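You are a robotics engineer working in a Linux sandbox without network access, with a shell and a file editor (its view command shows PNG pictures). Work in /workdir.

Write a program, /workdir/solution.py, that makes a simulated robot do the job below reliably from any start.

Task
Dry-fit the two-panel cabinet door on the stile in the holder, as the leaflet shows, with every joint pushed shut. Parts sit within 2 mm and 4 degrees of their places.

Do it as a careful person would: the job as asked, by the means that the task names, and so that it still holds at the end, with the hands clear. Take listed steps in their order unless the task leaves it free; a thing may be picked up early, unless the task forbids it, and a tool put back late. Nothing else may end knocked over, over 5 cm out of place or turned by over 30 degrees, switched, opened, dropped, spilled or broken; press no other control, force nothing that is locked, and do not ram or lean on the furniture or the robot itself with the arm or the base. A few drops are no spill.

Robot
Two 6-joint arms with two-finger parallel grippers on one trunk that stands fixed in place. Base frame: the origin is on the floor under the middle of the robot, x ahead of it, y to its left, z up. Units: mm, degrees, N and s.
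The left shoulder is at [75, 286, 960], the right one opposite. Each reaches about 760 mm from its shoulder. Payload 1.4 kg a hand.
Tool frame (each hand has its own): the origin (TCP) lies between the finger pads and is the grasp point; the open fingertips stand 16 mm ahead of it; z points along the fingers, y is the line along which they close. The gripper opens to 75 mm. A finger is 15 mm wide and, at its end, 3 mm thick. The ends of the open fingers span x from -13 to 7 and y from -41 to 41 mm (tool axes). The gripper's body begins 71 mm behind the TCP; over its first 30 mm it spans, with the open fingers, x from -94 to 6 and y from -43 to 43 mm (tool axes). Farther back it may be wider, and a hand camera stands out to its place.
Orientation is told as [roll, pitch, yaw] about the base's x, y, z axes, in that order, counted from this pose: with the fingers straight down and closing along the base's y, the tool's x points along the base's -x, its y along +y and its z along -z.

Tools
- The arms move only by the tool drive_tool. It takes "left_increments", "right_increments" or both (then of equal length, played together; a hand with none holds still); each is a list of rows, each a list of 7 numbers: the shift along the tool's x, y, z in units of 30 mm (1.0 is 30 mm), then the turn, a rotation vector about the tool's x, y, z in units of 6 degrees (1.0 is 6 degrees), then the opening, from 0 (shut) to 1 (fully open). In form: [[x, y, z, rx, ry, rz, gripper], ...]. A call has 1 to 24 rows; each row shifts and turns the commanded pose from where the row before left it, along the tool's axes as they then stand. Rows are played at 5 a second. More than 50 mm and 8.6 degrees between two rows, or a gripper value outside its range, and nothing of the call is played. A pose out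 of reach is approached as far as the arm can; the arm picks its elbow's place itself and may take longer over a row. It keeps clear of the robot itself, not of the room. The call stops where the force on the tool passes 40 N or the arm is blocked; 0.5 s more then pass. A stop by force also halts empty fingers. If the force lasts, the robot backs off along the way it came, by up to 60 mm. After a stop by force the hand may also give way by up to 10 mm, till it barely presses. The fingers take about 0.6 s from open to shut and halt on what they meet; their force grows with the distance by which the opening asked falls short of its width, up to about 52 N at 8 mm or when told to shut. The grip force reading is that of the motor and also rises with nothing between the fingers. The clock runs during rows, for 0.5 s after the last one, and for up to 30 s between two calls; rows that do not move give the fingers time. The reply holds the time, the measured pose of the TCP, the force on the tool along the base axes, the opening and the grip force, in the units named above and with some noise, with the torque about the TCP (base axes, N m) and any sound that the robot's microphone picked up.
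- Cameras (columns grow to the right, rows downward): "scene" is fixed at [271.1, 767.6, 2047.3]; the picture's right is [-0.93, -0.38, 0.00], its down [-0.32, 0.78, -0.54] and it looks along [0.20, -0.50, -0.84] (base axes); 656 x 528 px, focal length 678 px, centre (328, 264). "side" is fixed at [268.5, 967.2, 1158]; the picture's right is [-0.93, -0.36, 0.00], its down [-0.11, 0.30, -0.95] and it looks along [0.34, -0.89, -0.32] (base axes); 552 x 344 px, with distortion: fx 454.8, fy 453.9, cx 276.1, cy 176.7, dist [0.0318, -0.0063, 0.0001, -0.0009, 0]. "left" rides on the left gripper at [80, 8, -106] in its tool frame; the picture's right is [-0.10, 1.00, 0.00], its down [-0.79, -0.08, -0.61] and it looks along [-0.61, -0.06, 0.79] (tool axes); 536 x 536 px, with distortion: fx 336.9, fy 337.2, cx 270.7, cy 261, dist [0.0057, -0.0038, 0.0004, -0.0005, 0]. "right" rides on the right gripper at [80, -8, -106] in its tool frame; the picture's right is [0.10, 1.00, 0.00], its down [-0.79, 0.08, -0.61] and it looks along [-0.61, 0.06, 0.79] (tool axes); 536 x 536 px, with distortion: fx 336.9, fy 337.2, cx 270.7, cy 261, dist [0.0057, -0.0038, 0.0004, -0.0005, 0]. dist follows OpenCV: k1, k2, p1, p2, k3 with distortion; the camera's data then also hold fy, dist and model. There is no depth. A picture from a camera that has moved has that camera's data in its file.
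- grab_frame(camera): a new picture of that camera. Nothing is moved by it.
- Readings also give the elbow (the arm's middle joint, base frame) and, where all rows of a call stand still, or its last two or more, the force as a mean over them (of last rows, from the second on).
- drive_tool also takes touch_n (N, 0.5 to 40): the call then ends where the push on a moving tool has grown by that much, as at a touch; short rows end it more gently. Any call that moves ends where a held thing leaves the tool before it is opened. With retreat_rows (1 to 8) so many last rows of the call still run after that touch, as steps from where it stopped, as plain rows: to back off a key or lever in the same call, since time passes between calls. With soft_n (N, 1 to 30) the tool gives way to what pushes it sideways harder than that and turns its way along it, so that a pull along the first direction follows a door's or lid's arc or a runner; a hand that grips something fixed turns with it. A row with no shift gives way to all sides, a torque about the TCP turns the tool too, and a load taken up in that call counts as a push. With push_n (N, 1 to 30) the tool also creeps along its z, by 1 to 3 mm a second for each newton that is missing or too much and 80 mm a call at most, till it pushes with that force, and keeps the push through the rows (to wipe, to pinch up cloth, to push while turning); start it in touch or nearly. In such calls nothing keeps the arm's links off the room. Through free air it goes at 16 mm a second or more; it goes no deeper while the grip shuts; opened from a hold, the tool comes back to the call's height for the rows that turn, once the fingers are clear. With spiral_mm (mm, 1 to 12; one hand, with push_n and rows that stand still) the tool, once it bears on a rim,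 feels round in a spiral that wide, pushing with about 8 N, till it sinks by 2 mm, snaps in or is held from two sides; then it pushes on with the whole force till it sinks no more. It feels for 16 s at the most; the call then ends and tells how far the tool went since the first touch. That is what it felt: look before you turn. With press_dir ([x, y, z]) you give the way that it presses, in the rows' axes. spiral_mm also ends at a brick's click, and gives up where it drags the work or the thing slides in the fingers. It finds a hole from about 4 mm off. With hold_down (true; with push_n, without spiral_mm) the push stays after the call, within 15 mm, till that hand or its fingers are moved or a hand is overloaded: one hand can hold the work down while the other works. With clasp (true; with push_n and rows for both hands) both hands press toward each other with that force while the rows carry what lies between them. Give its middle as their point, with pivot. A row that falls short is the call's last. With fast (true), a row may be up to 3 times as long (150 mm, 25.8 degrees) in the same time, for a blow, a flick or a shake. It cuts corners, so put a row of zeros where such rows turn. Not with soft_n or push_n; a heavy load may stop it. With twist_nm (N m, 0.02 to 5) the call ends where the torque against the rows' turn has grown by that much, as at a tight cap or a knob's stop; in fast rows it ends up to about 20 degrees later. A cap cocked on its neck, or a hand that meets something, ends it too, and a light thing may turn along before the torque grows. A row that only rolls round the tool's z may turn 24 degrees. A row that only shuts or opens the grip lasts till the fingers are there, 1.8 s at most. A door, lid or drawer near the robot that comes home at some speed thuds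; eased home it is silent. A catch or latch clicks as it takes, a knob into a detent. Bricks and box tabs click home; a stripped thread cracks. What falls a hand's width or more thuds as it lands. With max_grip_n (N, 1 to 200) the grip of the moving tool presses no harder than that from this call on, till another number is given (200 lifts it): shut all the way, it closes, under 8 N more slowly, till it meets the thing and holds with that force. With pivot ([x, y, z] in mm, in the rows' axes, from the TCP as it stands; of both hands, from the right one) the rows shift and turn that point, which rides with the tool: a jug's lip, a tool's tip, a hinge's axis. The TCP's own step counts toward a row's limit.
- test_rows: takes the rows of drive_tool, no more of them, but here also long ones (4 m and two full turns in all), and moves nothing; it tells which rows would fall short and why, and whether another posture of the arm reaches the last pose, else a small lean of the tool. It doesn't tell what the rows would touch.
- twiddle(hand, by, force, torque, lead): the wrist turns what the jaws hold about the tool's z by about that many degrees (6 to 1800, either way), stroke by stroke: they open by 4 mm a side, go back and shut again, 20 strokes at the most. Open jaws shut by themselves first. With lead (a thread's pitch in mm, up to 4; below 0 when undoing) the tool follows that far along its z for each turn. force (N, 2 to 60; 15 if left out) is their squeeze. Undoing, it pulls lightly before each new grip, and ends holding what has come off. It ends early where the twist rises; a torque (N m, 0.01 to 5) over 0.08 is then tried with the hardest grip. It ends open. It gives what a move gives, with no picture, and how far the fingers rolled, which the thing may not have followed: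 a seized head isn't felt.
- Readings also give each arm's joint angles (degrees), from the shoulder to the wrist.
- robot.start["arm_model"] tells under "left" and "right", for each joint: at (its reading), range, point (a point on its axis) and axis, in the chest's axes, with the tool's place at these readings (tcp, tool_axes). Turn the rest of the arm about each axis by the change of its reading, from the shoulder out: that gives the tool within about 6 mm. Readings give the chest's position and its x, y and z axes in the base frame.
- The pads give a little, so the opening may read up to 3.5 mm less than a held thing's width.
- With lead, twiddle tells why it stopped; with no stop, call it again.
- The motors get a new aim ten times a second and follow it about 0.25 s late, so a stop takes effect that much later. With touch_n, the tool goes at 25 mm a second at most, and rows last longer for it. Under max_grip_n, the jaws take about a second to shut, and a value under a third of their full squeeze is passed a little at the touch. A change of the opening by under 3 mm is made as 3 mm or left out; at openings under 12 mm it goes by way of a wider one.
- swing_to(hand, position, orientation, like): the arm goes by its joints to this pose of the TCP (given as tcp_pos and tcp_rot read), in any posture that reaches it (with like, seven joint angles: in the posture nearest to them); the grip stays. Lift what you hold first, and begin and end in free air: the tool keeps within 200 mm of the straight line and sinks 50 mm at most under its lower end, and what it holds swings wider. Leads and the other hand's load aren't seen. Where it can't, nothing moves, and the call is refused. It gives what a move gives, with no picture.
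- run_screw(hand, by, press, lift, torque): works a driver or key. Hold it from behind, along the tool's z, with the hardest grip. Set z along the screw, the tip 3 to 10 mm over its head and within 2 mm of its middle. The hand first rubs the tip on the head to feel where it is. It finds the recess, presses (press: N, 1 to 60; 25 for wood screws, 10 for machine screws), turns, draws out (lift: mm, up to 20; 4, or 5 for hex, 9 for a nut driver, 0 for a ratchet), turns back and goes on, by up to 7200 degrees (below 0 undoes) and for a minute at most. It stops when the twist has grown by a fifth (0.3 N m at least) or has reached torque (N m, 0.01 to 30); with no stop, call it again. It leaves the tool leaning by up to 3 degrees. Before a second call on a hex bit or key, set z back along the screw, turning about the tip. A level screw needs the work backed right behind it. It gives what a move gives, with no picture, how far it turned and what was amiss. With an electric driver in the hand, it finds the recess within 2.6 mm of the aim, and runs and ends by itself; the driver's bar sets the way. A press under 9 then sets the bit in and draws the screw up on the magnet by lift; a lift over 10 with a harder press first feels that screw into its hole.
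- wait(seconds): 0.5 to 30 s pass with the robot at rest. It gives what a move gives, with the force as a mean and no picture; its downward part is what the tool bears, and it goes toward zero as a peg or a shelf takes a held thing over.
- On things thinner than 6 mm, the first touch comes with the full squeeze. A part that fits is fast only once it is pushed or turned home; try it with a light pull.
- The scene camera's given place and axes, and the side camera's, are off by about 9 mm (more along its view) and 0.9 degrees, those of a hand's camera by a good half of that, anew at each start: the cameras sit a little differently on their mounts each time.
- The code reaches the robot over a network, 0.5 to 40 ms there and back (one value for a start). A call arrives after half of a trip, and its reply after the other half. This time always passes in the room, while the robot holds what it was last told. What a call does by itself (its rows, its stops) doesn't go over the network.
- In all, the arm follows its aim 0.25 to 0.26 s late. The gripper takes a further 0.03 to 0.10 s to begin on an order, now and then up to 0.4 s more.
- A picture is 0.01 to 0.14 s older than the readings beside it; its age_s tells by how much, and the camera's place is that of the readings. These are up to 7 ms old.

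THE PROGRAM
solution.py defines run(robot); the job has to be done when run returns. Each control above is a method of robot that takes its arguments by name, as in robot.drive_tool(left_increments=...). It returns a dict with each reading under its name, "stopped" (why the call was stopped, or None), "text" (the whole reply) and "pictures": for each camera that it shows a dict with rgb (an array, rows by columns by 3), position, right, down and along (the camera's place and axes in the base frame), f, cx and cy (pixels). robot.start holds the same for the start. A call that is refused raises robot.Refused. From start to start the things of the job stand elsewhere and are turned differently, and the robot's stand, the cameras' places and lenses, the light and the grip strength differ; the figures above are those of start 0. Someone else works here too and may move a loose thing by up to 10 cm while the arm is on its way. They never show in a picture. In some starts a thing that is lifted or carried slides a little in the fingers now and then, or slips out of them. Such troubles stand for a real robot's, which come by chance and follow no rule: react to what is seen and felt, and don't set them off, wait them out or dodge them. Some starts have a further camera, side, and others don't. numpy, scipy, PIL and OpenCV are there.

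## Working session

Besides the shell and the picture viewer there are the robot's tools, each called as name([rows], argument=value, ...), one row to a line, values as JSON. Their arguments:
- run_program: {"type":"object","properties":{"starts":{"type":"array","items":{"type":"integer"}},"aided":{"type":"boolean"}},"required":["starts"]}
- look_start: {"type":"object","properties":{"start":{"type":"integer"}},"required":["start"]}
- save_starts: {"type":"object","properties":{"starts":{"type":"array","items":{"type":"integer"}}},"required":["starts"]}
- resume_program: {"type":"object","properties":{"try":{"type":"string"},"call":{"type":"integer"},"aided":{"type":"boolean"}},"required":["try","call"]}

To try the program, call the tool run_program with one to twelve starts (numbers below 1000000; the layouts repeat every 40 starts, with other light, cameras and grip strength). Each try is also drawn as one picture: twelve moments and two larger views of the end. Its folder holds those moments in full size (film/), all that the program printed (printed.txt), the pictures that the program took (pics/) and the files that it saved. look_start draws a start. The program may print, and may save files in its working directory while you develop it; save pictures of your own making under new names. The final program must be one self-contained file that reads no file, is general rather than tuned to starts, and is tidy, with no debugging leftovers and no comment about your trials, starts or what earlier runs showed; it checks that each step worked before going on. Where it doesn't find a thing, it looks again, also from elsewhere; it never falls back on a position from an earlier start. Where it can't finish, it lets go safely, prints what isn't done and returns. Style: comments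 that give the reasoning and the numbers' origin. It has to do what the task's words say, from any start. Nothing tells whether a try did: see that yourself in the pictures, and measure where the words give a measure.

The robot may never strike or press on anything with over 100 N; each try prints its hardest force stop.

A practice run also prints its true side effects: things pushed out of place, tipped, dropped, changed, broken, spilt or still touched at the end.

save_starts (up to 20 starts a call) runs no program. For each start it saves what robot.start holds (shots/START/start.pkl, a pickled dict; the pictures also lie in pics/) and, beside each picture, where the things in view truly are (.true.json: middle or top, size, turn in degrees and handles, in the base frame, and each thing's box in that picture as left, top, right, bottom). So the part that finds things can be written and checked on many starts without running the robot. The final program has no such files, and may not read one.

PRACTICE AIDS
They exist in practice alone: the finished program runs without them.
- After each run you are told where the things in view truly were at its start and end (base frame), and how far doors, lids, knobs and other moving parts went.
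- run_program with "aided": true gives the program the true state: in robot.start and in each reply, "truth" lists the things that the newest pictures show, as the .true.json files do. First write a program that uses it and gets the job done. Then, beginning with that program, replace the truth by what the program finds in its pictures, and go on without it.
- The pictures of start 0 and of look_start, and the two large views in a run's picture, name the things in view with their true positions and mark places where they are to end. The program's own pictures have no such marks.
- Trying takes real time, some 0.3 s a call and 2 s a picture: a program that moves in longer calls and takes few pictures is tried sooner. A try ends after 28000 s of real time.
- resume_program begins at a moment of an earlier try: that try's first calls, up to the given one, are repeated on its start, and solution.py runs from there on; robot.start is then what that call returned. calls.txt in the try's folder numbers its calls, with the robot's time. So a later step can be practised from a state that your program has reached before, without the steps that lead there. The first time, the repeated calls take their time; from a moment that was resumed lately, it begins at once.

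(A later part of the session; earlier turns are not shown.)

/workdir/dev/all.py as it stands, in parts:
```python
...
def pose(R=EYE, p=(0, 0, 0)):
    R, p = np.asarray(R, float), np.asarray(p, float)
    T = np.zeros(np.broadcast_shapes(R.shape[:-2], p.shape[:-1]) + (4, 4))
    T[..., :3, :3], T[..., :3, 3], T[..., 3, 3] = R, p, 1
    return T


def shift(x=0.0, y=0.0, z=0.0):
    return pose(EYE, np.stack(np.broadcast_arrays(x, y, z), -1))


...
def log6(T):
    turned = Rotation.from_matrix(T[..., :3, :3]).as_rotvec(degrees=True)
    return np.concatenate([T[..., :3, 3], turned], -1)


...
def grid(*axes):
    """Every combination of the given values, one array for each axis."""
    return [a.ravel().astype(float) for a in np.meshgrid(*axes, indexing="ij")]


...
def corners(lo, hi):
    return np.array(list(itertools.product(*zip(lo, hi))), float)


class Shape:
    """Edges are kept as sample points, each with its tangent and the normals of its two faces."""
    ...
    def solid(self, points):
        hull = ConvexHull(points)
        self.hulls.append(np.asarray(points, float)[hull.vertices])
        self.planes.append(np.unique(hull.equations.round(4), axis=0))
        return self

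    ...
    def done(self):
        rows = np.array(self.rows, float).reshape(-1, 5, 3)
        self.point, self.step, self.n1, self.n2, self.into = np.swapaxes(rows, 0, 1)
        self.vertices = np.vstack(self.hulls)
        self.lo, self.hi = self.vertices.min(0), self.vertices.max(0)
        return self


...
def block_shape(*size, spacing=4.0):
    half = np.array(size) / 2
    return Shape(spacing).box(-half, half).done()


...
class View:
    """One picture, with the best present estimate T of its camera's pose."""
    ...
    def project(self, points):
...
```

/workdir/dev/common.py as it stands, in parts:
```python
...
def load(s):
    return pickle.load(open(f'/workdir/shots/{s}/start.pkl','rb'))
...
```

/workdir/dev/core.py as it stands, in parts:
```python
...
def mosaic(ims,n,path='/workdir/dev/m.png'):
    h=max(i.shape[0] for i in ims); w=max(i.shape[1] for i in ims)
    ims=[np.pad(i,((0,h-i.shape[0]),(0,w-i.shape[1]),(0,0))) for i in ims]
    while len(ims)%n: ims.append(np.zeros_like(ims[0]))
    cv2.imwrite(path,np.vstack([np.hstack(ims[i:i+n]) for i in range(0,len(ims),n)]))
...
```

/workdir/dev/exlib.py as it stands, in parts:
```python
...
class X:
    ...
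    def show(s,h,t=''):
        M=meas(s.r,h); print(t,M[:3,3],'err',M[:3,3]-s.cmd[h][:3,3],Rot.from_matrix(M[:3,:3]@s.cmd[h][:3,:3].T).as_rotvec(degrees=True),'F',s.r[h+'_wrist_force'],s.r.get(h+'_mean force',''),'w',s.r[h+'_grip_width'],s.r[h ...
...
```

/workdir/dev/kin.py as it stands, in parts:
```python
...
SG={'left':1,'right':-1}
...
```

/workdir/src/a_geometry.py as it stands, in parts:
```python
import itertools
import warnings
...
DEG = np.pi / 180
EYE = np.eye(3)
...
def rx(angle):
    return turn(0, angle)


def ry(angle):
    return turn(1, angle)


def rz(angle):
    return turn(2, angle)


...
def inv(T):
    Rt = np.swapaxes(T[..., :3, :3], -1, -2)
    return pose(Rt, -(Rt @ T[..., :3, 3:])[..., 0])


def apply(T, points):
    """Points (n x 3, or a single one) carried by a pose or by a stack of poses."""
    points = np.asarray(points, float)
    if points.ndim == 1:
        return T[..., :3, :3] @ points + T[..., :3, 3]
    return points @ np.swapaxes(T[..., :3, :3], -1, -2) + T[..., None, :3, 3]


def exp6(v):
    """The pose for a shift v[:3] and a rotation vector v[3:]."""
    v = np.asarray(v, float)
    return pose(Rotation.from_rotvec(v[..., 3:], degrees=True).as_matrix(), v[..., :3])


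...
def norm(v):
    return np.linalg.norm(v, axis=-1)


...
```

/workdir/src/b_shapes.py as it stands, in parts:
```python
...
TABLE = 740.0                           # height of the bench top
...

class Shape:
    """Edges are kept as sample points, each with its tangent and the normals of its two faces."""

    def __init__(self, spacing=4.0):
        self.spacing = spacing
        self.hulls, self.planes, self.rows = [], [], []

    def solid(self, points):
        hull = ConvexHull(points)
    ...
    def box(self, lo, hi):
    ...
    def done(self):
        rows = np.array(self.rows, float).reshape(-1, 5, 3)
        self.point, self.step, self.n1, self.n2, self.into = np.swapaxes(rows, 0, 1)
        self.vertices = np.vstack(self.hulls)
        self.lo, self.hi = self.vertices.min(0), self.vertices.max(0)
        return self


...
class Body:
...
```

View /workdir/dev/m.png

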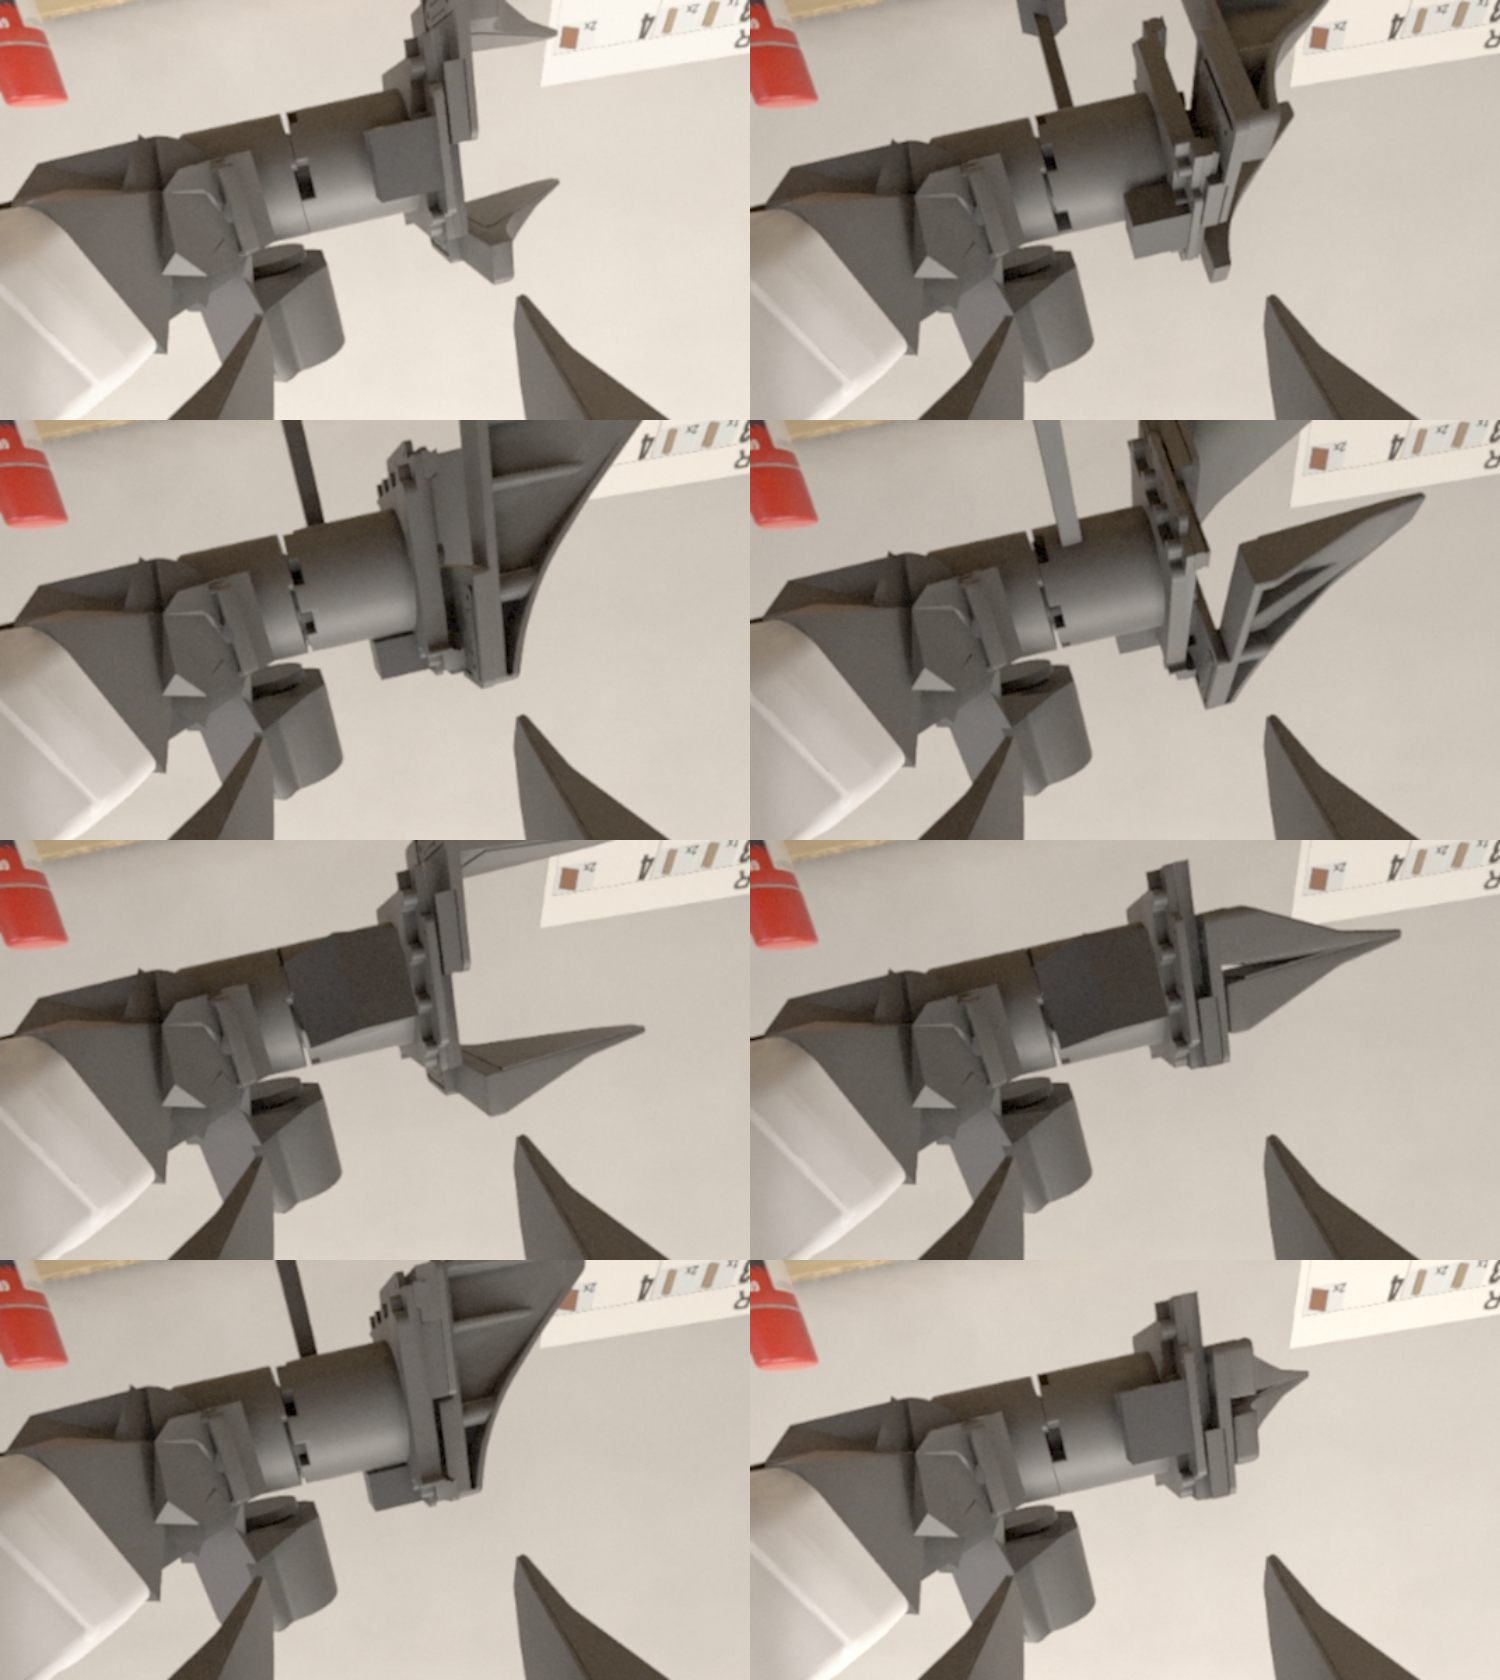

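```bash
cd /workdir/dev; cat > t7.py <<'E'
from t5 import *
def mount0(s):
    u,_,v=np.linalg.svd(np.array([[-.10*s,1,0],[-.79,-.08*s,-.61],[-.61,-.06*s,.79]]).T); return pose(u@v,[80,8*s,-106])
def contour(g):
    a=cv2.GaussianBlur(g['pic']['rgb'].astype(np.float32).mean(2),(0,0),.5); k=4
    a=cv2.resize(a,None,fx=k,fy=k,interpolation=cv2.INTER_CUBIC); bg=np.median(a[150*k:190*k,200*k:340*k])
    m=(a<(bg+60)/2).astype(np.uint8); m[:170*k]=0
    c=max(cv2.findContours(m,cv2.RETR_EXTERNAL,cv2.CHAIN_APPROX_NONE)[0],key=len)[:,0]; return (c+.5)/k-.5
def ray(v,uv):
    K=np.array([[v.f[0],0,v.centre[0]],[0,v.f[1],v.centre[1]],[0,0,1]]); x=cv2.undistortPoints(np.array(uv,float).reshape(-1,1,2),K,v.dist)[:,0]; return np.c_[x,np.ones(len(x))]
if __name__=='__main__':
  print(log6(mount0(1)),log6(mount0(-1)))
  for run in ('006_start10','006_start36'):
    L=pickle.load(open(f'../runs/{run}/log.pkl','rb'))
    for h in kin.SG:
        G=[g for g in L if g['cam']==h and g['tag']=='wall']; M=mount0(kin.SG[h]); obs=[]
        for g in G:
            w=g['r'][h+'_grip_width']; v=View(g['pic']); c=contour(g); r=ray(v,c)@M[:3,:3].T
            el=np.arctan2(r[:,0],r[:,2]); top=np.argmax(el); mid=ray(v,[c[top]])
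            if w<5: continue
            P=M[:3,3]+r*(122/r[:,2:]); ymid=P[top,1]+(w/2)*(-1 if (abs(P[:,1]-P[top,1]+w)<4).any() and el[abs(P[:,1]-P[top,1]+w)<4].max()>el[top]-.02 else 1)
            for sg in (-1,1):
                i=np.flatnonzero((P[:,1]-ymid)*sg>0); j=i[el[i]>el[i].max()-.004]; obs.append((sg*w/2,np.mean(r[j,1]/r[j,2]),np.max(r[j,0]/r[j,2])))
        o=np.array(obs); A=np.c_[o[:,0],np.sign(o[:,0]),np.ones(len(o))]; k=np.linalg.lstsq(A,o[:,1],rcond=None)[0]; dz=1/k[0]
        k2=np.polyfit(o[:,0],o[:,2]*dz,1)
        print(run,h,'tip rel cam',np.array([k2[1],k[2]*dz,dz]),'in tool',np.array([k2[1],k[2]*dz,dz])+M[:3,3],'half',k[1]*dz,'roll',np.degrees(k2[0]),'res',(A@k-o[:,1])*dz)
E
OMP_NUM_THREADS=1 python t7.py
```

```text
[  80.      8.   -106.    -28.4   -31.32   91.91] [  80.     -8.   -106.    -30.5   -27.66   80.98]
006_start10 left tip rel cam [-71.34  -4.27 121.7 ] in tool [ 8.66  3.73 15.7 ] half 1.6775700346262647 roll -0.3912518829965931 res [-0.02  0.02  0.02 -0.08 -0.02  0.03  0.02  0.02]
006_start10 right tip rel cam [-74.76   2.22 122.98] in tool [ 5.24 -5.78 16.98] half 1.6312023896803254 roll 0.002697669337040012 res [ 0.01 -0.06 -0.01 -0.02  0.01  0.01 -0.    0.06]
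006_start36 left tip rel cam [-81.5   -7.23 128.65] in tool [-1.5   0.77 22.65] half 1.6172579525950173 roll -0.712102685368779 res [ 0.03 -0.02  0.05  0.04  0.01  0.01 -0.08 -0.02]
006_start36 right tip rel cam [-75.59   7.94 124.24] in tool [ 4.41 -0.06 18.24] half 1.6214259988828827 roll -0.16420550056106664 res [-0.04 -0.06 -0.01  0.09  0.09  0.04 -0.04 -0.06]
```

```bash
cd /workdir/dev; OMP_NUM_THREADS=1 python - <<'E'
from t5 import *
L=pickle.load(open('../runs/004_start10/log.pkl','rb'))
print([(i,g['cam'],g['tag']) for i,g in enumerate(L)])
mosaic([cv2.resize(g['pic']['rgb'][:400,:,::-1],None,fx=.45,fy=.45,interpolation=cv2.INTER_AREA) for g in L],6)
E
```

```text
Traceback (most recent call last):
  File "<stdin>", line 3, in <module>
KeyError: 'cam'
```

View /workdir/dev/m.png

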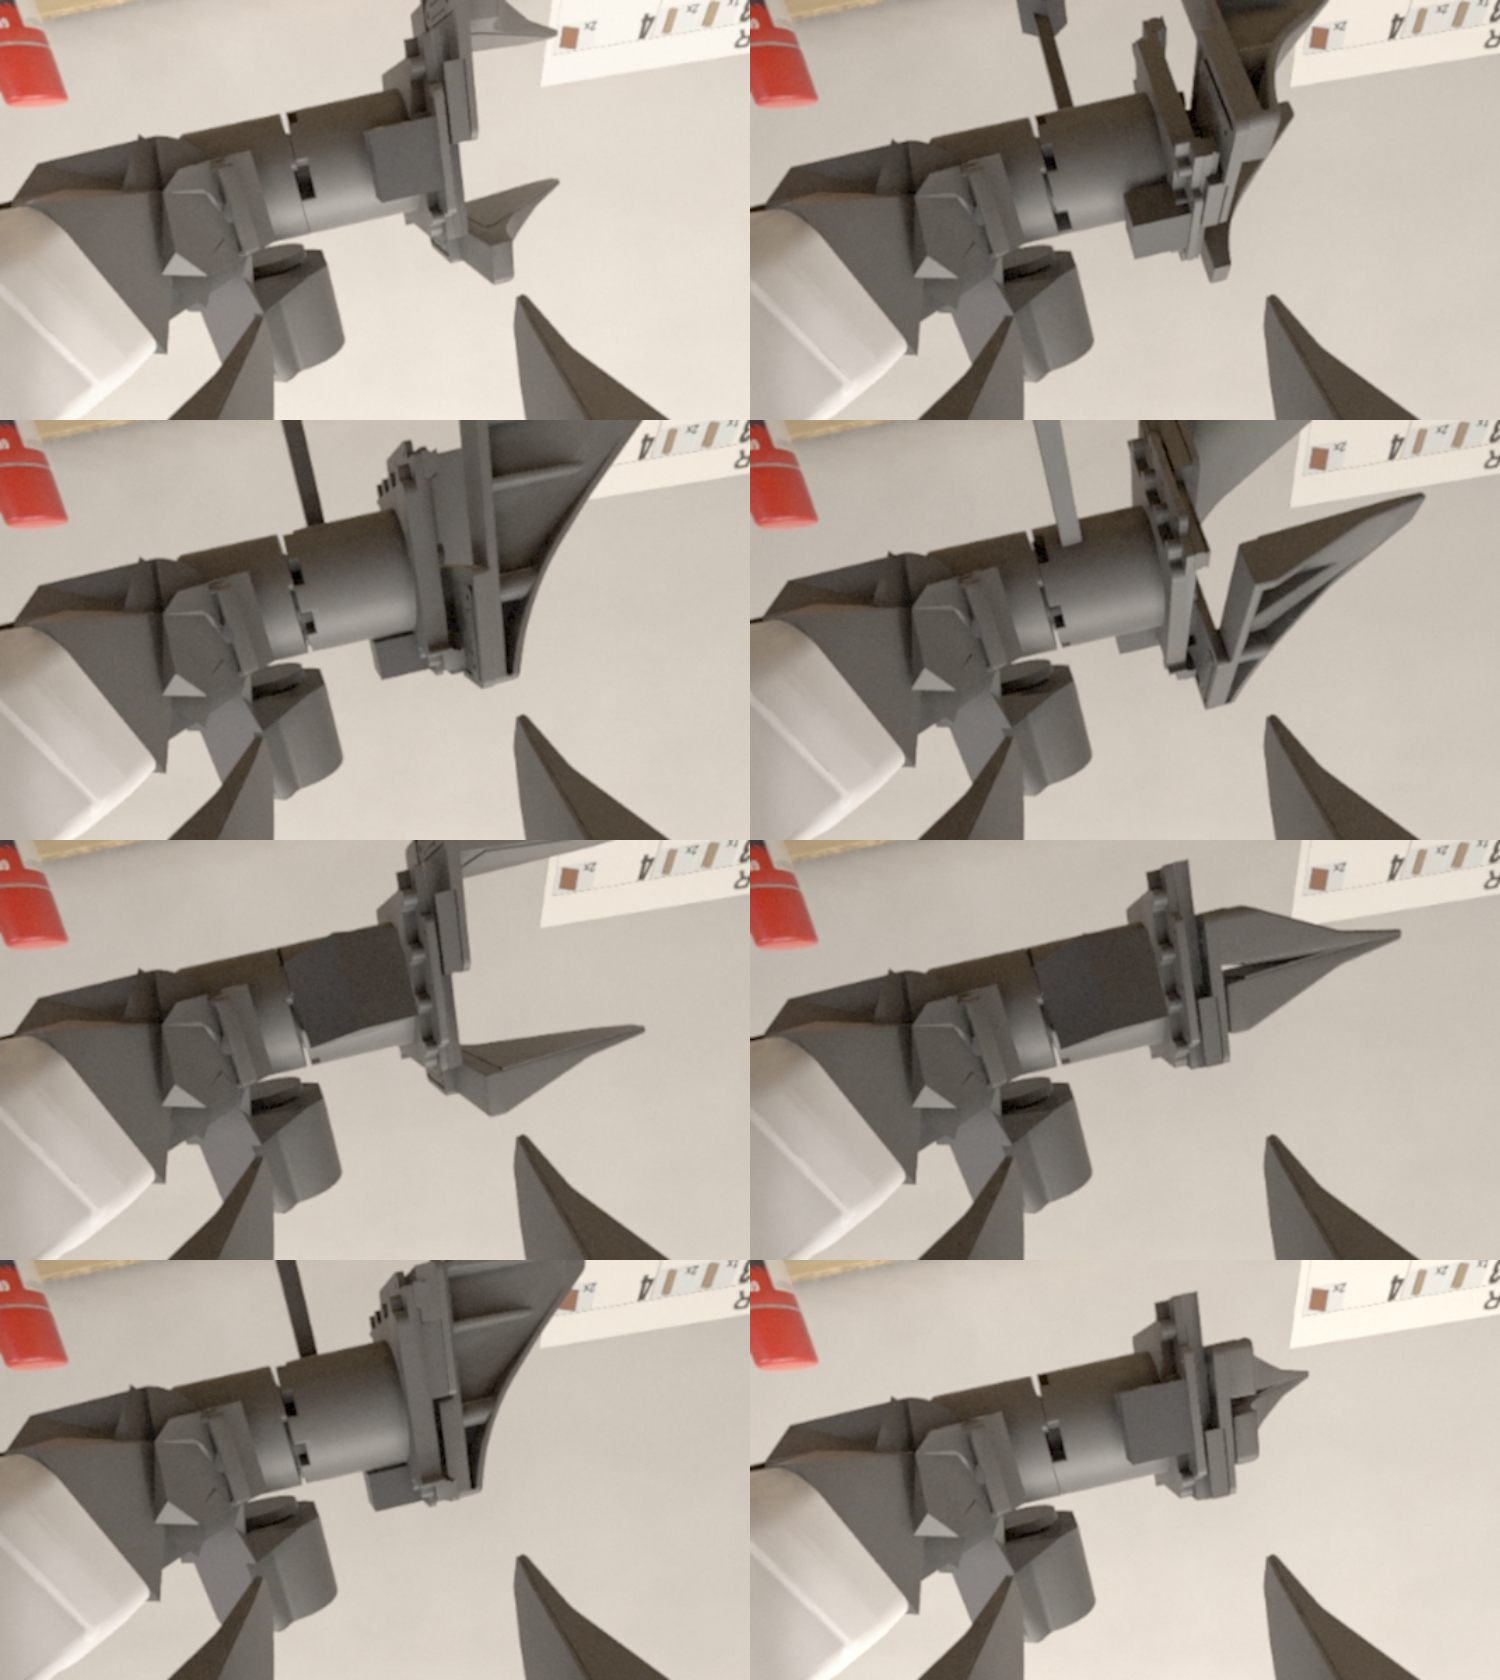

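```bash
cd /workdir; cat > src/d_hand.py <<'E'


# ---------------------------------------------------------------------------
# The robot's own shape and kinematics; side is +1 for the left arm, -1 for the right
# ---------------------------------------------------------------------------

# Joint ranges and link lengths are those of robot.start["arm_model"], without its idle joint.
LOW = np.array([-148, -88, 2, -88, 2, -118.0])
HIGH = np.array([173, 118, 175, 88, 178, 118.0])
UPPER_ARM, FOREARM, ELBOW_CRANK, WRIST = 264.0, 245.0, 60.0, 74.2
TOOL = np.array([44.0, 0, 166])         # from where the last two axes cross to the TCP
OPEN = 75.0
FINGERTIP = np.array([5.0, 1.63, 16])   # the tip's corner nearest the camera, off the pad's face


def links(side, q):
    """The frames after each joint, and lastly the tool's, for angles q (... x 6)."""
    q = np.moveaxis(np.asarray(q, float), -1, 0)
    frames = [pose(rz(-side * q[0]), (60, 300 * side, 960))]
    for R, step in ((ry(q[1]), (20, 0, 0)), (ry(q[2]), (0, 0, UPPER_ARM)),
                    (ry(q[3]), (-ELBOW_CRANK, 0, FOREARM)),
                    (rx(side * (90 - q[4])), (0, 0, WRIST)),
                    (rz(-side * q[5]), (0, 0, 0)), (EYE, TOOL)):
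        frames.append(frames[-1] @ pose(R, step))
    return frames


def forward(side, q):
    return links(side, q)[-1]


def inverse(side, T):
    """The one set of angles for each pose, and how many mm the arm could stretch farther."""
    R = T[..., :3, :3]
    w = T[..., :3, 3] - R @ TOOL - (60, 300 * side, 960)
    heading = np.arctan2(w[..., 1], w[..., 0])
    M = rz(-heading / DEG) @ R
    pitch = (np.arctan2(M[..., 0, 2], M[..., 2, 2]) + 1) % (2 * np.pi) - 1
    out = norm(w[..., :2]) - 20 - WRIST * np.sin(pitch)
    up = w[..., 2] - WRIST * np.cos(pitch)
    fore, span = np.hypot(FOREARM, ELBOW_CRANK), np.hypot(out, up)
    bend = np.arccos(np.clip((span ** 2 - UPPER_ARM ** 2 - fore ** 2) / (2 * UPPER_ARM * fore),
                             -1, 1))
    q2 = np.arctan2(out, up) - np.arctan2(fore * np.sin(bend), UPPER_ARM + fore * np.cos(bend))
    q3 = bend + np.arctan2(ELBOW_CRANK, FOREARM)
    q5 = np.pi / 2 + side * np.arcsin(np.clip(M[..., 1, 2], -1, 1))
    q6 = -side * np.arctan2(M[..., 1, 0], M[..., 1, 1])
    q = np.stack([-side * heading, q2, q3, pitch - q2 - q3, q5, q6], -1)
    return q / DEG, UPPER_ARM + fore - span


def jacobian(side, q, point):
    """Speed of a point on the tool (mm) and the tool's turn (radians), per radian of each joint."""
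    frames = links(side, q)
    ways = (-side * Z, Y, Y, Y, -side * X, -side * Z)
    axes = np.array([f[:3, :3] @ way for f, way in zip(frames, ways)])
    levers = point - np.array([f[:3, 3] for f in frames[:6]])
    return np.vstack([np.cross(axes, levers).T, axes.T])


def camera_mount(side):
    """The hand camera's nominal pose in the tool's frame."""
    u, _, v = np.linalg.svd([[-0.10 * side, -0.79, -0.61], [1, -0.08 * side, -0.06 * side],
                             [0, -0.61, 0.79]])
    return pose(u @ v, (80, 8 * side, -106))


# A finger in slices: z, then from and to along x, then its two faces off the middle of the jaws.
FINGER = np.array([[16, -6, 5, 0, 3.2], [0, -12, 5.5, 0, 6.5], [-22, -30, 6, 0.5, 14],
                   [-42, -56, 6, 2, 20], [-58, -90, 6, 3, 20]])
RACK = ((-94, -45, -86), (6, 45, -58))
MOTOR = ((-74, -30, -200), (-14, 30, -86))


def finger_slices(opening, sign):
    return [corners((x0, sign * (opening / 2 + y0), z), (x1, sign * (opening / 2 + y1), z))[::2]
            for z, x0, x1, y0, y1 in FINGER]


@functools.lru_cache(maxsize=None)
def hand_shape(opening):
    """The gripper as it hides things from a camera."""
    shape = Shape()
    for sign in (-1, 1):
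        slices = finger_slices(opening, sign)
        for a, b in zip(slices, slices[1:]):
            shape.solid(np.vstack([a, b]))
    return shape.solid(corners(*RACK)).solid(corners(*MOTOR)).done()
E
sed -i 's/^import itertools/import functools\nimport itertools/' src/a_geometry.py
cd dev; cat > t8.py <<'E'
from t7 import *
def wire(v,T,shape,im,k,col=(0,255,0)):
    for H in shape.hulls:
        uv=(v.project(apply(T,H))+.5)*k
        if (apply(inv(v.T)@T,H)[:,2]<15).any(): continue
        cv2.polylines(im,[cv2.convexHull((uv*16).astype(np.int32))],True,col,1,cv2.LINE_AA,4)
rel={'left':[-71.34,-4.27,121.7],'right':[-74.76,2.22,122.98]}
MT={h:pose(camera_mount(s)[:3,:3],FINGERTIP*[1,0,1]-rel[h]) for h,s in kin.SG.items()}
gam=lambda a:(255*(a/255.)**.55).astype(np.uint8)
if __name__=='__main__':
    L=pickle.load(open('cal_006_start10.pkl','rb')); mod={}
    for h,s in kin.SG.items():
        G=[g for g in L if g['cam']==h and g['sup'][0]>.62 and g['tag']!='press']
        Q=np.array([g['q'] for g in G]); Tc=np.array([g['T'] for g in G]); Fr=np.array([g['frame'] for g in G]); W=np.array([np.linalg.cholesky(np.linalg.inv(g['cov']+np.diag([.5,.5,.5,.15,.15,.15])**2)).T for g in G])
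        pred=lambda x,q,s=s:exp6(x[6:12])@forward(s,q+x[:6])@exp6(x[12:])
        f=lambda x:np.r_[(W@log6(inv(Fr)@Tc@inv(pred(x,Q)@MT[h])@Fr)[...,None]).ravel(),x/np.r_[[3]*6,20,20,20,1,1,1,3,3,3,1,1,1]]
        x=least_squares(f,np.zeros(18),loss='soft_l1').x; print(h,x); mod[h]=(pred,x)
    ims=[]
    L=pickle.load(open('../runs/008_start10/log.pkl','rb')); L5=pickle.load(open('../runs/005_start10/log.pkl','rb'))
    for g in [L[0],L[6],L[4],L[5],L5[3]]:
        T={h:mod[h][0](mod[h][1],np.delete(g['r'][h+'_joint angles'],2)) for h in kin.SG}
        v=View(g['pic']); v.T=T['left']@MT['left']; k=2
        im=cv2.resize(gam(v.rgb[:,:,::-1]),None,fx=k,fy=k,interpolation=cv2.INTER_CUBIC)
        wire(v,T['right'],hand_shape(g['r']['right_grip_width']),im,k); wire(v,T['right']@MT['right'],block_shape(25,25,25),im,k,(0,0,255))
        ims.append(im[:460,330:1000] if g is not L5[3] else im[60:520,100:770])
    g=[g for g in pickle.load(open('../runs/006_start10/log.pkl','rb')) if g['tag']=='wall'][1]
    v=View(g['pic']); v.T=MT['left']; k=1.25; im=cv2.resize(gam(v.rgb[:,:,::-1]),None,fx=k,fy=k); wire(v,np.eye(4),hand_shape(40),im,k); ims.append(im[210:])
    mosaic(ims,2)
E
OMP_NUM_THREADS=1 python t8.py
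```

```text
left [-0.37  0.95 -0.43  3.29 -1.63  0.11 23.27  6.7  -4.52  0.11 -0.76 -0.14  0.95  0.46 -1.19  0.31 -0.26 -0.05]
right [ -0.08   0.81  -0.23   4.47   0.77  -0.09  25.56 -12.9   -5.39  -0.85  -0.74   0.17   1.14   0.08   0.32   0.32   0.01  -0.02]
```

View /workdir/dev/m.png

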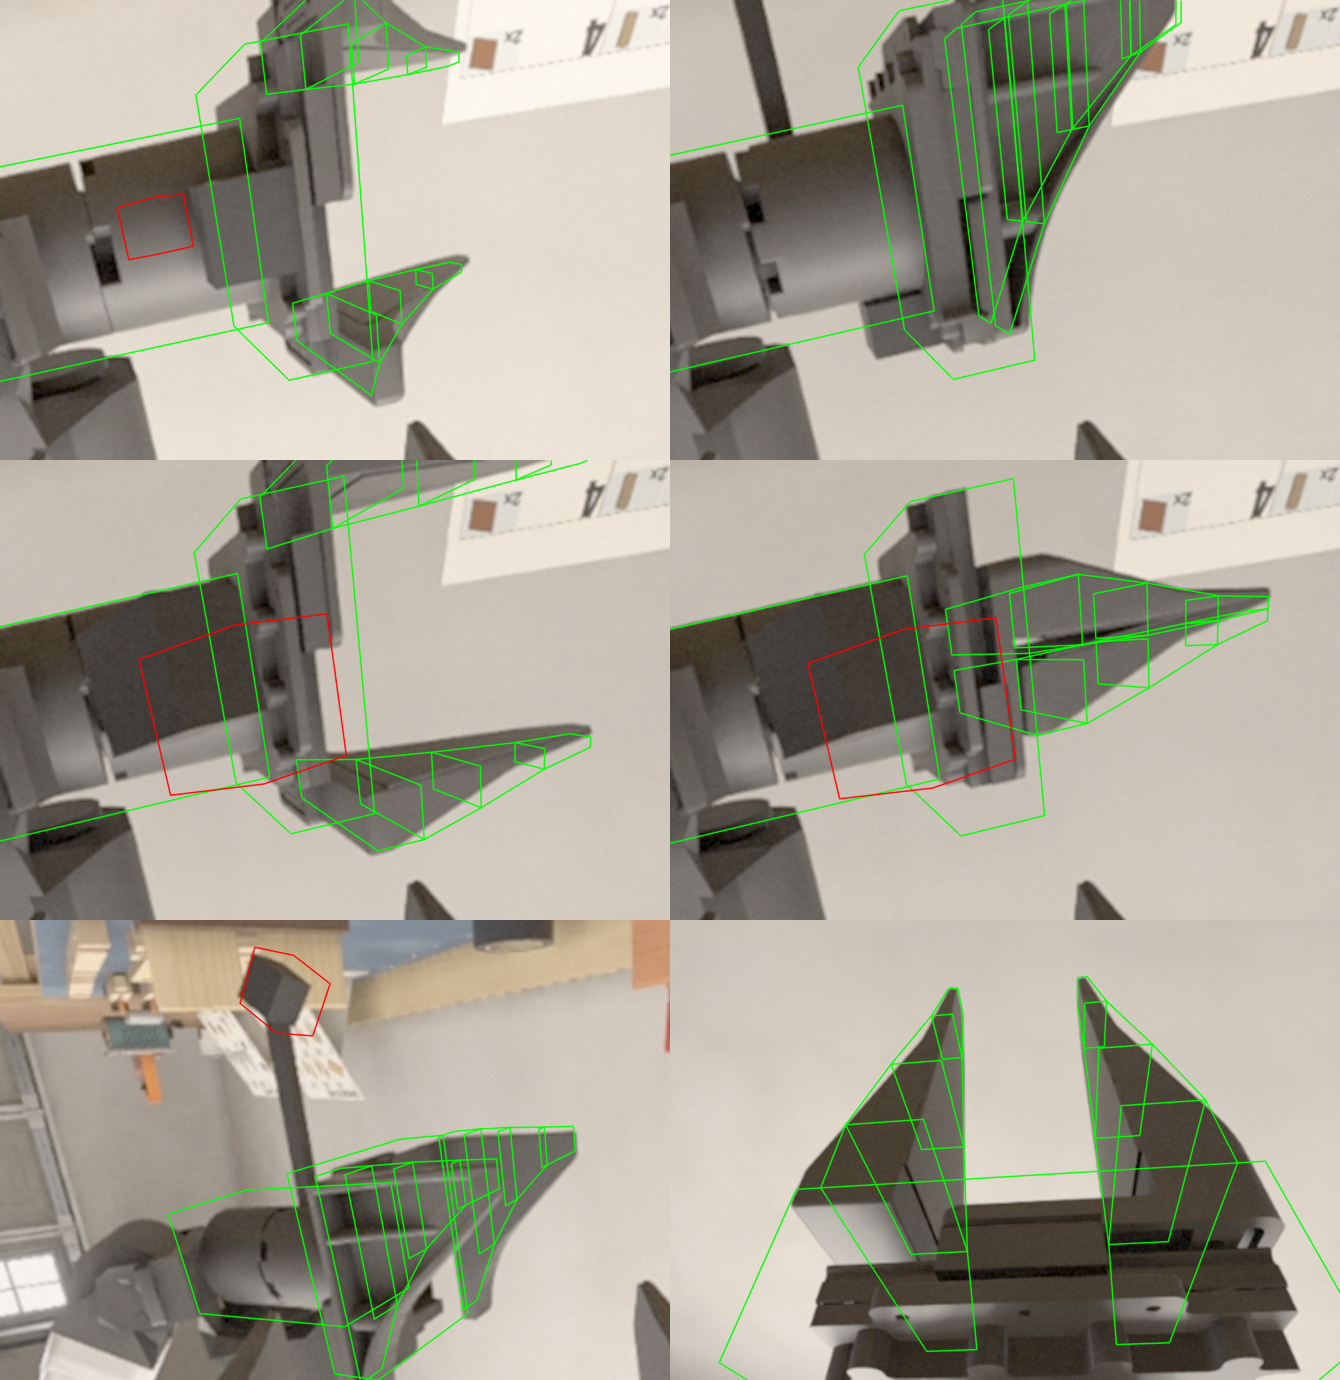

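```bash
cd /workdir; python - <<'E'
s=open('src/d_hand.py').read()
i=s.index('# A finger in slices')
s=s[:i]+'''# A finger in slices: z, then from and to along x, then its two faces off the pad's plane.
FINGER = np.array([[16, -6, 5, 0, 3.2], [0, -12, 5.5, 0, 5.5], [-22, -30, 6, 0.5, 13],
                   [-42, -56, 6, 2, 21], [-60, -90, 6, 3, 23]])


@functools.lru_cache(maxsize=None)
def hand_shape(opening):
    """The gripper as it hides things from a camera: two fingers, their rack and the motors."""
    shape = Shape()
    for sign in (-1, 1):
        slices = [corners((x0, sign * (opening / 2 + y0), z), (x1, sign * (opening / 2 + y1), z))
                  for z, x0, x1, y0, y1 in FINGER]
        for a, b in zip(slices, slices[1:]):
            shape.solid(np.vstack([a, b]))
    shape.solid(corners((-92, -44, -86), (5, 44, -62)))
    return shape.solid(corners((-78, -34, -270), (-10, 34, -86))).done()


def hand_balls():
    """The gripper as it collides: rows of x, y, z, radius and the way it moves as the jaws open.

    All but the fingers are a few mm too big, as they need more leeway than the fingertips.
    """
    balls = []
    for z in (14.4, 11, 7, 3, -2, -8, -15, -23, -32, -42, -52):
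        x0, x1, y0, y1 = (np.interp(-z, -FINGER[:, 0], column) for column in FINGER.T[1:])
        r = (y1 - y0) / 2
        for x in np.linspace(x0 + r, x1 - r, 4 if z > -40 else 6):
            balls += [(x, sign * (y0 + r), z, r, sign) for sign in (-1, 1)]
    balls += [(x, y, -75, 17, 0) for x, y in zip(*grid(np.linspace(-80, -8, 5), (-32, -11, 11, 32)))]
    balls += [(-44, 0, z, 36, 0) for z in (-105, -135, -166)] + [(-82, 0, -95, 20, 0)]
    balls += [(x, 0, -125 + x / 10, 9, 0) for x in range(0, 80, 12)]        # the camera's rod
    return np.array(balls + [(86, 0, -114, 24, 0)])                          # the camera


HAND_BALLS = hand_balls()
FINGER_BALLS = HAND_BALLS[:, 4] != 0
# The rest of the arm: the number of the link, then x, y, z and radius in its frame.
LINK_BALLS = np.array([(1, 0, 0, z, 48) for z in (90, 150, 210, 264)]
                      + [(2, -60, 0, z, 46) for z in (30, 85, 140, 195, 245)]
                      + [(3, -25, 0, 35, 45), (3, -62, 0, 74, 38)])
ARM_RADII = np.concatenate([HAND_BALLS[:, 3], LINK_BALLS[:, 4]])


def hand_centres(T, opening):
    spread = np.asarray(opening)[..., None, None] / 2 * np.outer(HAND_BALLS[:, 4], Y)
    return apply(T, HAND_BALLS[:, :3] + spread)


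def box_gaps(centres, radii, T, half):
    """How far balls stay off a box."""
    over = np.abs((centres - T[:3, 3]) @ T[:3, :3]) - half
    return norm(np.maximum(over, 0)) + np.minimum(over.max(-1), 0) - radii


def ball_gap(a, a_radii, b, b_radii):
    """The least gap between two sets of balls, or between stacks of such sets."""
    squares = ((a * a).sum(-1)[..., :, None] + (b * b).sum(-1)[..., None, :]
               - 2 * a @ np.swapaxes(b, -1, -2))
    return (np.sqrt(np.maximum(squares, 0)) - a_radii[:, None] - b_radii).min((-1, -2))


def body_gap(centres, radii, bodies, bench=True):
    """The least gap between each set of balls in a stack and the bodies, up to 60 mm."""
    gap = np.minimum((centres[..., 2] - TABLE - radii).min(-1) if bench else 60, 60)
    gap = gap + np.zeros(centres.shape[:-2])
    flat, radii = centres.reshape(-1, *centres.shape[-2:]), np.asarray(radii, float)
    for body in bodies if len(flat) else ():
        near = box_gaps(flat, radii, body.T @ shift(*body.shape.middle), body.shape.half)
        sets, balls = np.nonzero(near < gap.reshape(-1, 1))
        for middle, half in body.shape.boxes:
            found = box_gaps(flat[sets, balls], radii[balls], body.T @ shift(*middle), half)
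            least = gap.flatten()
            np.minimum.at(least, sets, found)
            gap = least.reshape(gap.shape)
    return gap
'''
open('src/d_hand.py','w').write(s)
s=open('src/b_shapes.py').read()
s=s.replace('''        self.lo, self.hi = self.vertices.min(0), self.vertices.max(0)
''','''        self.middle, self.half = bounds(self.vertices)
        self.boxes = [bounds(hull) for hull in self.hulls]
''').replace('''class Shape:''','''def bounds(points):
    lo, hi = points.min(0), points.max(0)
    return (hi + lo) / 2, (hi - lo) / 2


class Shape:''')
open('src/b_shapes.py','w').write(s)
E
cat > src/e_arm.py <<'E'


# ---------------------------------------------------------------------------
# One arm: where it truly is, and how to make its soft joints go where they should
# ---------------------------------------------------------------------------

# The joints act like springs to their aims (N m a degree) and trail them by their friction
# (degrees); both follow from the torques and lags that the readings show.
STIFFNESS = np.array([80, 80, 80, 10, 10, 10]) * DEG
FRICTION = np.array([0.15, 0.42, 0.12, 0.1, 0.15, 0.15])
# How far the readings may be off: six joint zeros, the shoulder's pose, the tool's pose.
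DOUBT = np.array([1.5, 1.5, 1.5, 4, 2, 2, 25, 22, 10, 1, 1, 1.2, 1.5, 1.5, 1.5, 0.6, 0.6, 0.6])
WOBBLE = np.array([1.0, 1.0, 1.0, 0.25, 0.25, 0.25])     # what that model leaves unexplained


class Setback(Exception):
    """A step went wrong in a way that a fresh look and another attempt may mend."""


class Arm:
    def __init__(self, robot, name):
        self.robot, self.name, self.side = robot, name, 1 if name == "left" else -1
        self.mount = camera_mount(self.side)
        self.error, self.doubt, self.sightings = np.zeros(18), np.diag(DOUBT), []
        self.local = np.eye(4)          # what the newest picture adds to the model
        self.sag = np.zeros(6)          # how far the joints hang behind their aims, less friction
        self.opening, self.squeeze = OPEN, 200
        self.held = self.grasp = None   # the part in the jaws, and the tool's pose in its frame
        self.other = None
        self.read(robot.start)
        self.aim = self.q

    def read(self, reply):
        def get(key):
            return np.array(reply[f"{self.name}_{key}"], float)

        roll, pitch, yaw = get("tcp_rot")
        joints = np.delete(get("joint angles"), 2)
        # The pose is told more finely than the angles, but is ambiguous near a stretched arm.
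        fine, _ = inverse(self.side, pose(rz(yaw) @ ry(pitch) @ rx(roll) @ DOWN, get("tcp_pos")))
        self.q = fine if np.abs(fine - joints).max() < 0.5 else joints
        self.width, self.force = float(get("grip_width")), get("wrist_force")
        self.carry()

    def carry(self):
        if self.held:
            self.held.T = self.tool() @ inv(self.grasp)

    # -- where the arm is

    def model(self, q, error):
        return (exp6(error[..., 6:12]) @ forward(self.side, q + error[..., :6])
                @ exp6(error[..., 12:]))

    def tool(self, q=None):
        return self.local @ self.model(self.q if q is None else q, self.error)

    def solve(self, T):
        """The readings at which the tool is truly at T, and the leeway (mm) left to the limits."""
        T = inv(self.local @ exp6(self.error[6:12])) @ T @ inv(exp6(self.error[12:]))
        q, stretch = inverse(self.side, T)
        q = q - self.error[:6]
        return q, np.minimum(stretch, 2 * np.minimum(q - LOW, HIGH - q).min(-1))

    def balls(self, q=None, opening=None):
        q = self.q if q is None else q
        base = self.local @ exp6(self.error[6:12])
        frames = links(self.side, q + self.error[:6])
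        rest = np.stack([apply(base @ frames[int(n)], p) for n, *p, _ in LINK_BALLS], -2)
        hand = hand_centres(self.tool(q), self.width if opening is None else opening)
        return np.concatenate([hand, rest], -2)

    def screen(self):
        return Body("hand", hand_shape(round(self.width)), self.tool())

    def camera_doubt(self):
        """The spread of the camera's pose, in its own frame."""
        camera = self.model(self.q, self.error) @ self.mount
        moved = self.model(self.q, self.error + 0.01 * self.doubt.T) @ self.mount
        spread = log6(inv(camera) @ moved).T / 0.01
        return np.linalg.cholesky(spread @ spread.T + np.diag(WOBBLE ** 2))

    def learn(self, camera, covariance):
        """Refits the model to all sightings of the camera's true pose, this one included."""
        weight = np.linalg.inv(np.linalg.cholesky(covariance + np.diag(WOBBLE ** 2)))
        self.sightings = self.sightings[:8] + self.sightings[8:][-50:] + [(self.q, camera, weight)]
        q, seen, weights = map(np.array, zip(*self.sightings))

        def misses(error):
            off = log6(inv(self.model(q, error[..., None, :]) @ self.mount) @ seen)
            return (weights @ off[..., None])[..., 0]

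        for _ in range(3):
            miss = misses(self.error)
            J = ((misses(self.error + np.diag(0.01 * DOUBT)) - miss) / 0.01).reshape(18, -1).T
            trust = np.repeat(1 / (1 + (miss ** 2).sum(1) / 30), 6)[:, None]
            H = J.T @ (trust * J) + np.eye(18)
            step = np.linalg.solve(H, (trust * J).T @ miss.ravel() + self.error / DOUBT)
            self.error = self.error - DOUBT * step
        self.doubt = DOUBT[:, None] * np.linalg.cholesky(np.linalg.inv(H))

    def fix(self, camera):
        self.local = camera @ inv(self.model(self.q, self.error) @ self.mount)

    # -- moving

    def play(self, aims, **options):
        """Sends the joints' aims as rows. After a stop the robot aims at where it stands."""
        aims = np.clip(np.asarray(aims), LOW, HIGH)
        for at in range(0, len(aims), 24):
            poses = forward(self.side, np.vstack([self.aim, aims[at:at + 24]]))
            steps = log6(inv(poses[:-1]) @ poses[1:]) / (30, 30, 30, 6, 6, 6)
            rows = np.column_stack([steps, np.full(len(steps), self.opening / OPEN)])
            reply = self.robot.drive_tool(**{f"{self.name}_increments": rows.tolist()}, **options)
            self.aim = aims[at:at + 24][-1]
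            self.read(reply)
            self.other.read(reply)
            if reply["stopped"]:
                self.aim = self.q
                raise Setback(f"the {self.name} arm was stopped: {reply['stopped']}")

    def glide(self, aims, speed=30.0, rest=1):
        """Through the given aims at up to `speed` mm a row, starting and ending gently."""
        aims = np.vstack([self.aim, aims])
        fine = np.vstack([np.linspace(a, b, 8, endpoint=False) for a, b in zip(aims, aims[1:])]
                         + [aims[-1]])
        poses = forward(self.side, fine)
        steps = log6(inv(poses[:-1]) @ poses[1:])
        length = np.maximum(norm(steps[:, :3]), 5 * norm(steps[:, 3:])) / speed
        way = np.concatenate([[0], np.cumsum(length + 1e-9)])
        count = int(np.ceil(way[-1] + min(2.0, way[-1])))
        pace = np.minimum(np.minimum(np.arange(count), np.arange(count)[::-1]) + 1, 3)
        marks = np.cumsum(pace) / pace.sum() * way[-1]
        rows = np.column_stack([np.interp(marks, way, column) for column in fine.T])
        self.play(np.vstack([rows] + [rows[-1]] * rest))

    def lead(self, q, force):
        """How far the aims must be ahead of the joints for the fingertips to exert a force."""
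        J = jacobian(self.side, q, apply(forward(self.side, q), (0, 0, 8)))
        return J[:3].T @ force / 1000 / STIFFNESS

    def aim_for(self, q, before):
        weight = self.lead(q, Z * self.held.kind.weight) if self.held else 0
        return q + self.sag + weight + FRICTION * np.tanh((q - before) / 0.15)

    def through(self, path, speed=30.0, free=True):
        """Takes the joints through a path of readings; in free air the sag is noted."""
        self.glide([self.aim_for(q, before) for q, before in zip(path, [self.q, *path])], speed)
        if free:
            self.sag = np.clip(self.sag + 0.3 * (path[-1] - self.q), -3, 3)

    def straight(self, T):
        """The readings along a straight line from here to T."""
        start = self.tool()
        way = log6(inv(start) @ T)
        count = int(max(norm(way[:3]) / 12, norm(way[3:]) / 4)) + 1
        path, leeway = self.solve(start @ exp6(np.linspace(0, way, count + 1)[1:]))
        if leeway.min() < -3:
            raise Setback(f"the {self.name} arm does not reach")
        return list(path)

    def move(self, T, speed=12.0, free=True):
        self.through(self.straight(T), speed, free)

    def settle(self, T, within=1.2, tries=4, point=(0, 0, 8)):
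        """Moves to T and nudges until a point of the tool is there: the joints stick and slip."""
        self.move(T)
        goal, _ = self.solve(T)
        for _ in range(tries):
            if norm(apply(self.tool(), point) - apply(T, point)) < within:
                break
            self.glide([self.aim + 0.8 * (goal - self.q)])

    def jaws(self, opening, squeeze=200):
        self.opening, options = float(np.clip(opening, 0, OPEN)), {}
        if squeeze != self.squeeze:
            self.squeeze = options["max_grip_n"] = squeeze
        self.play([self.aim] * 3, **options)
E
```

```text
(no output)
```

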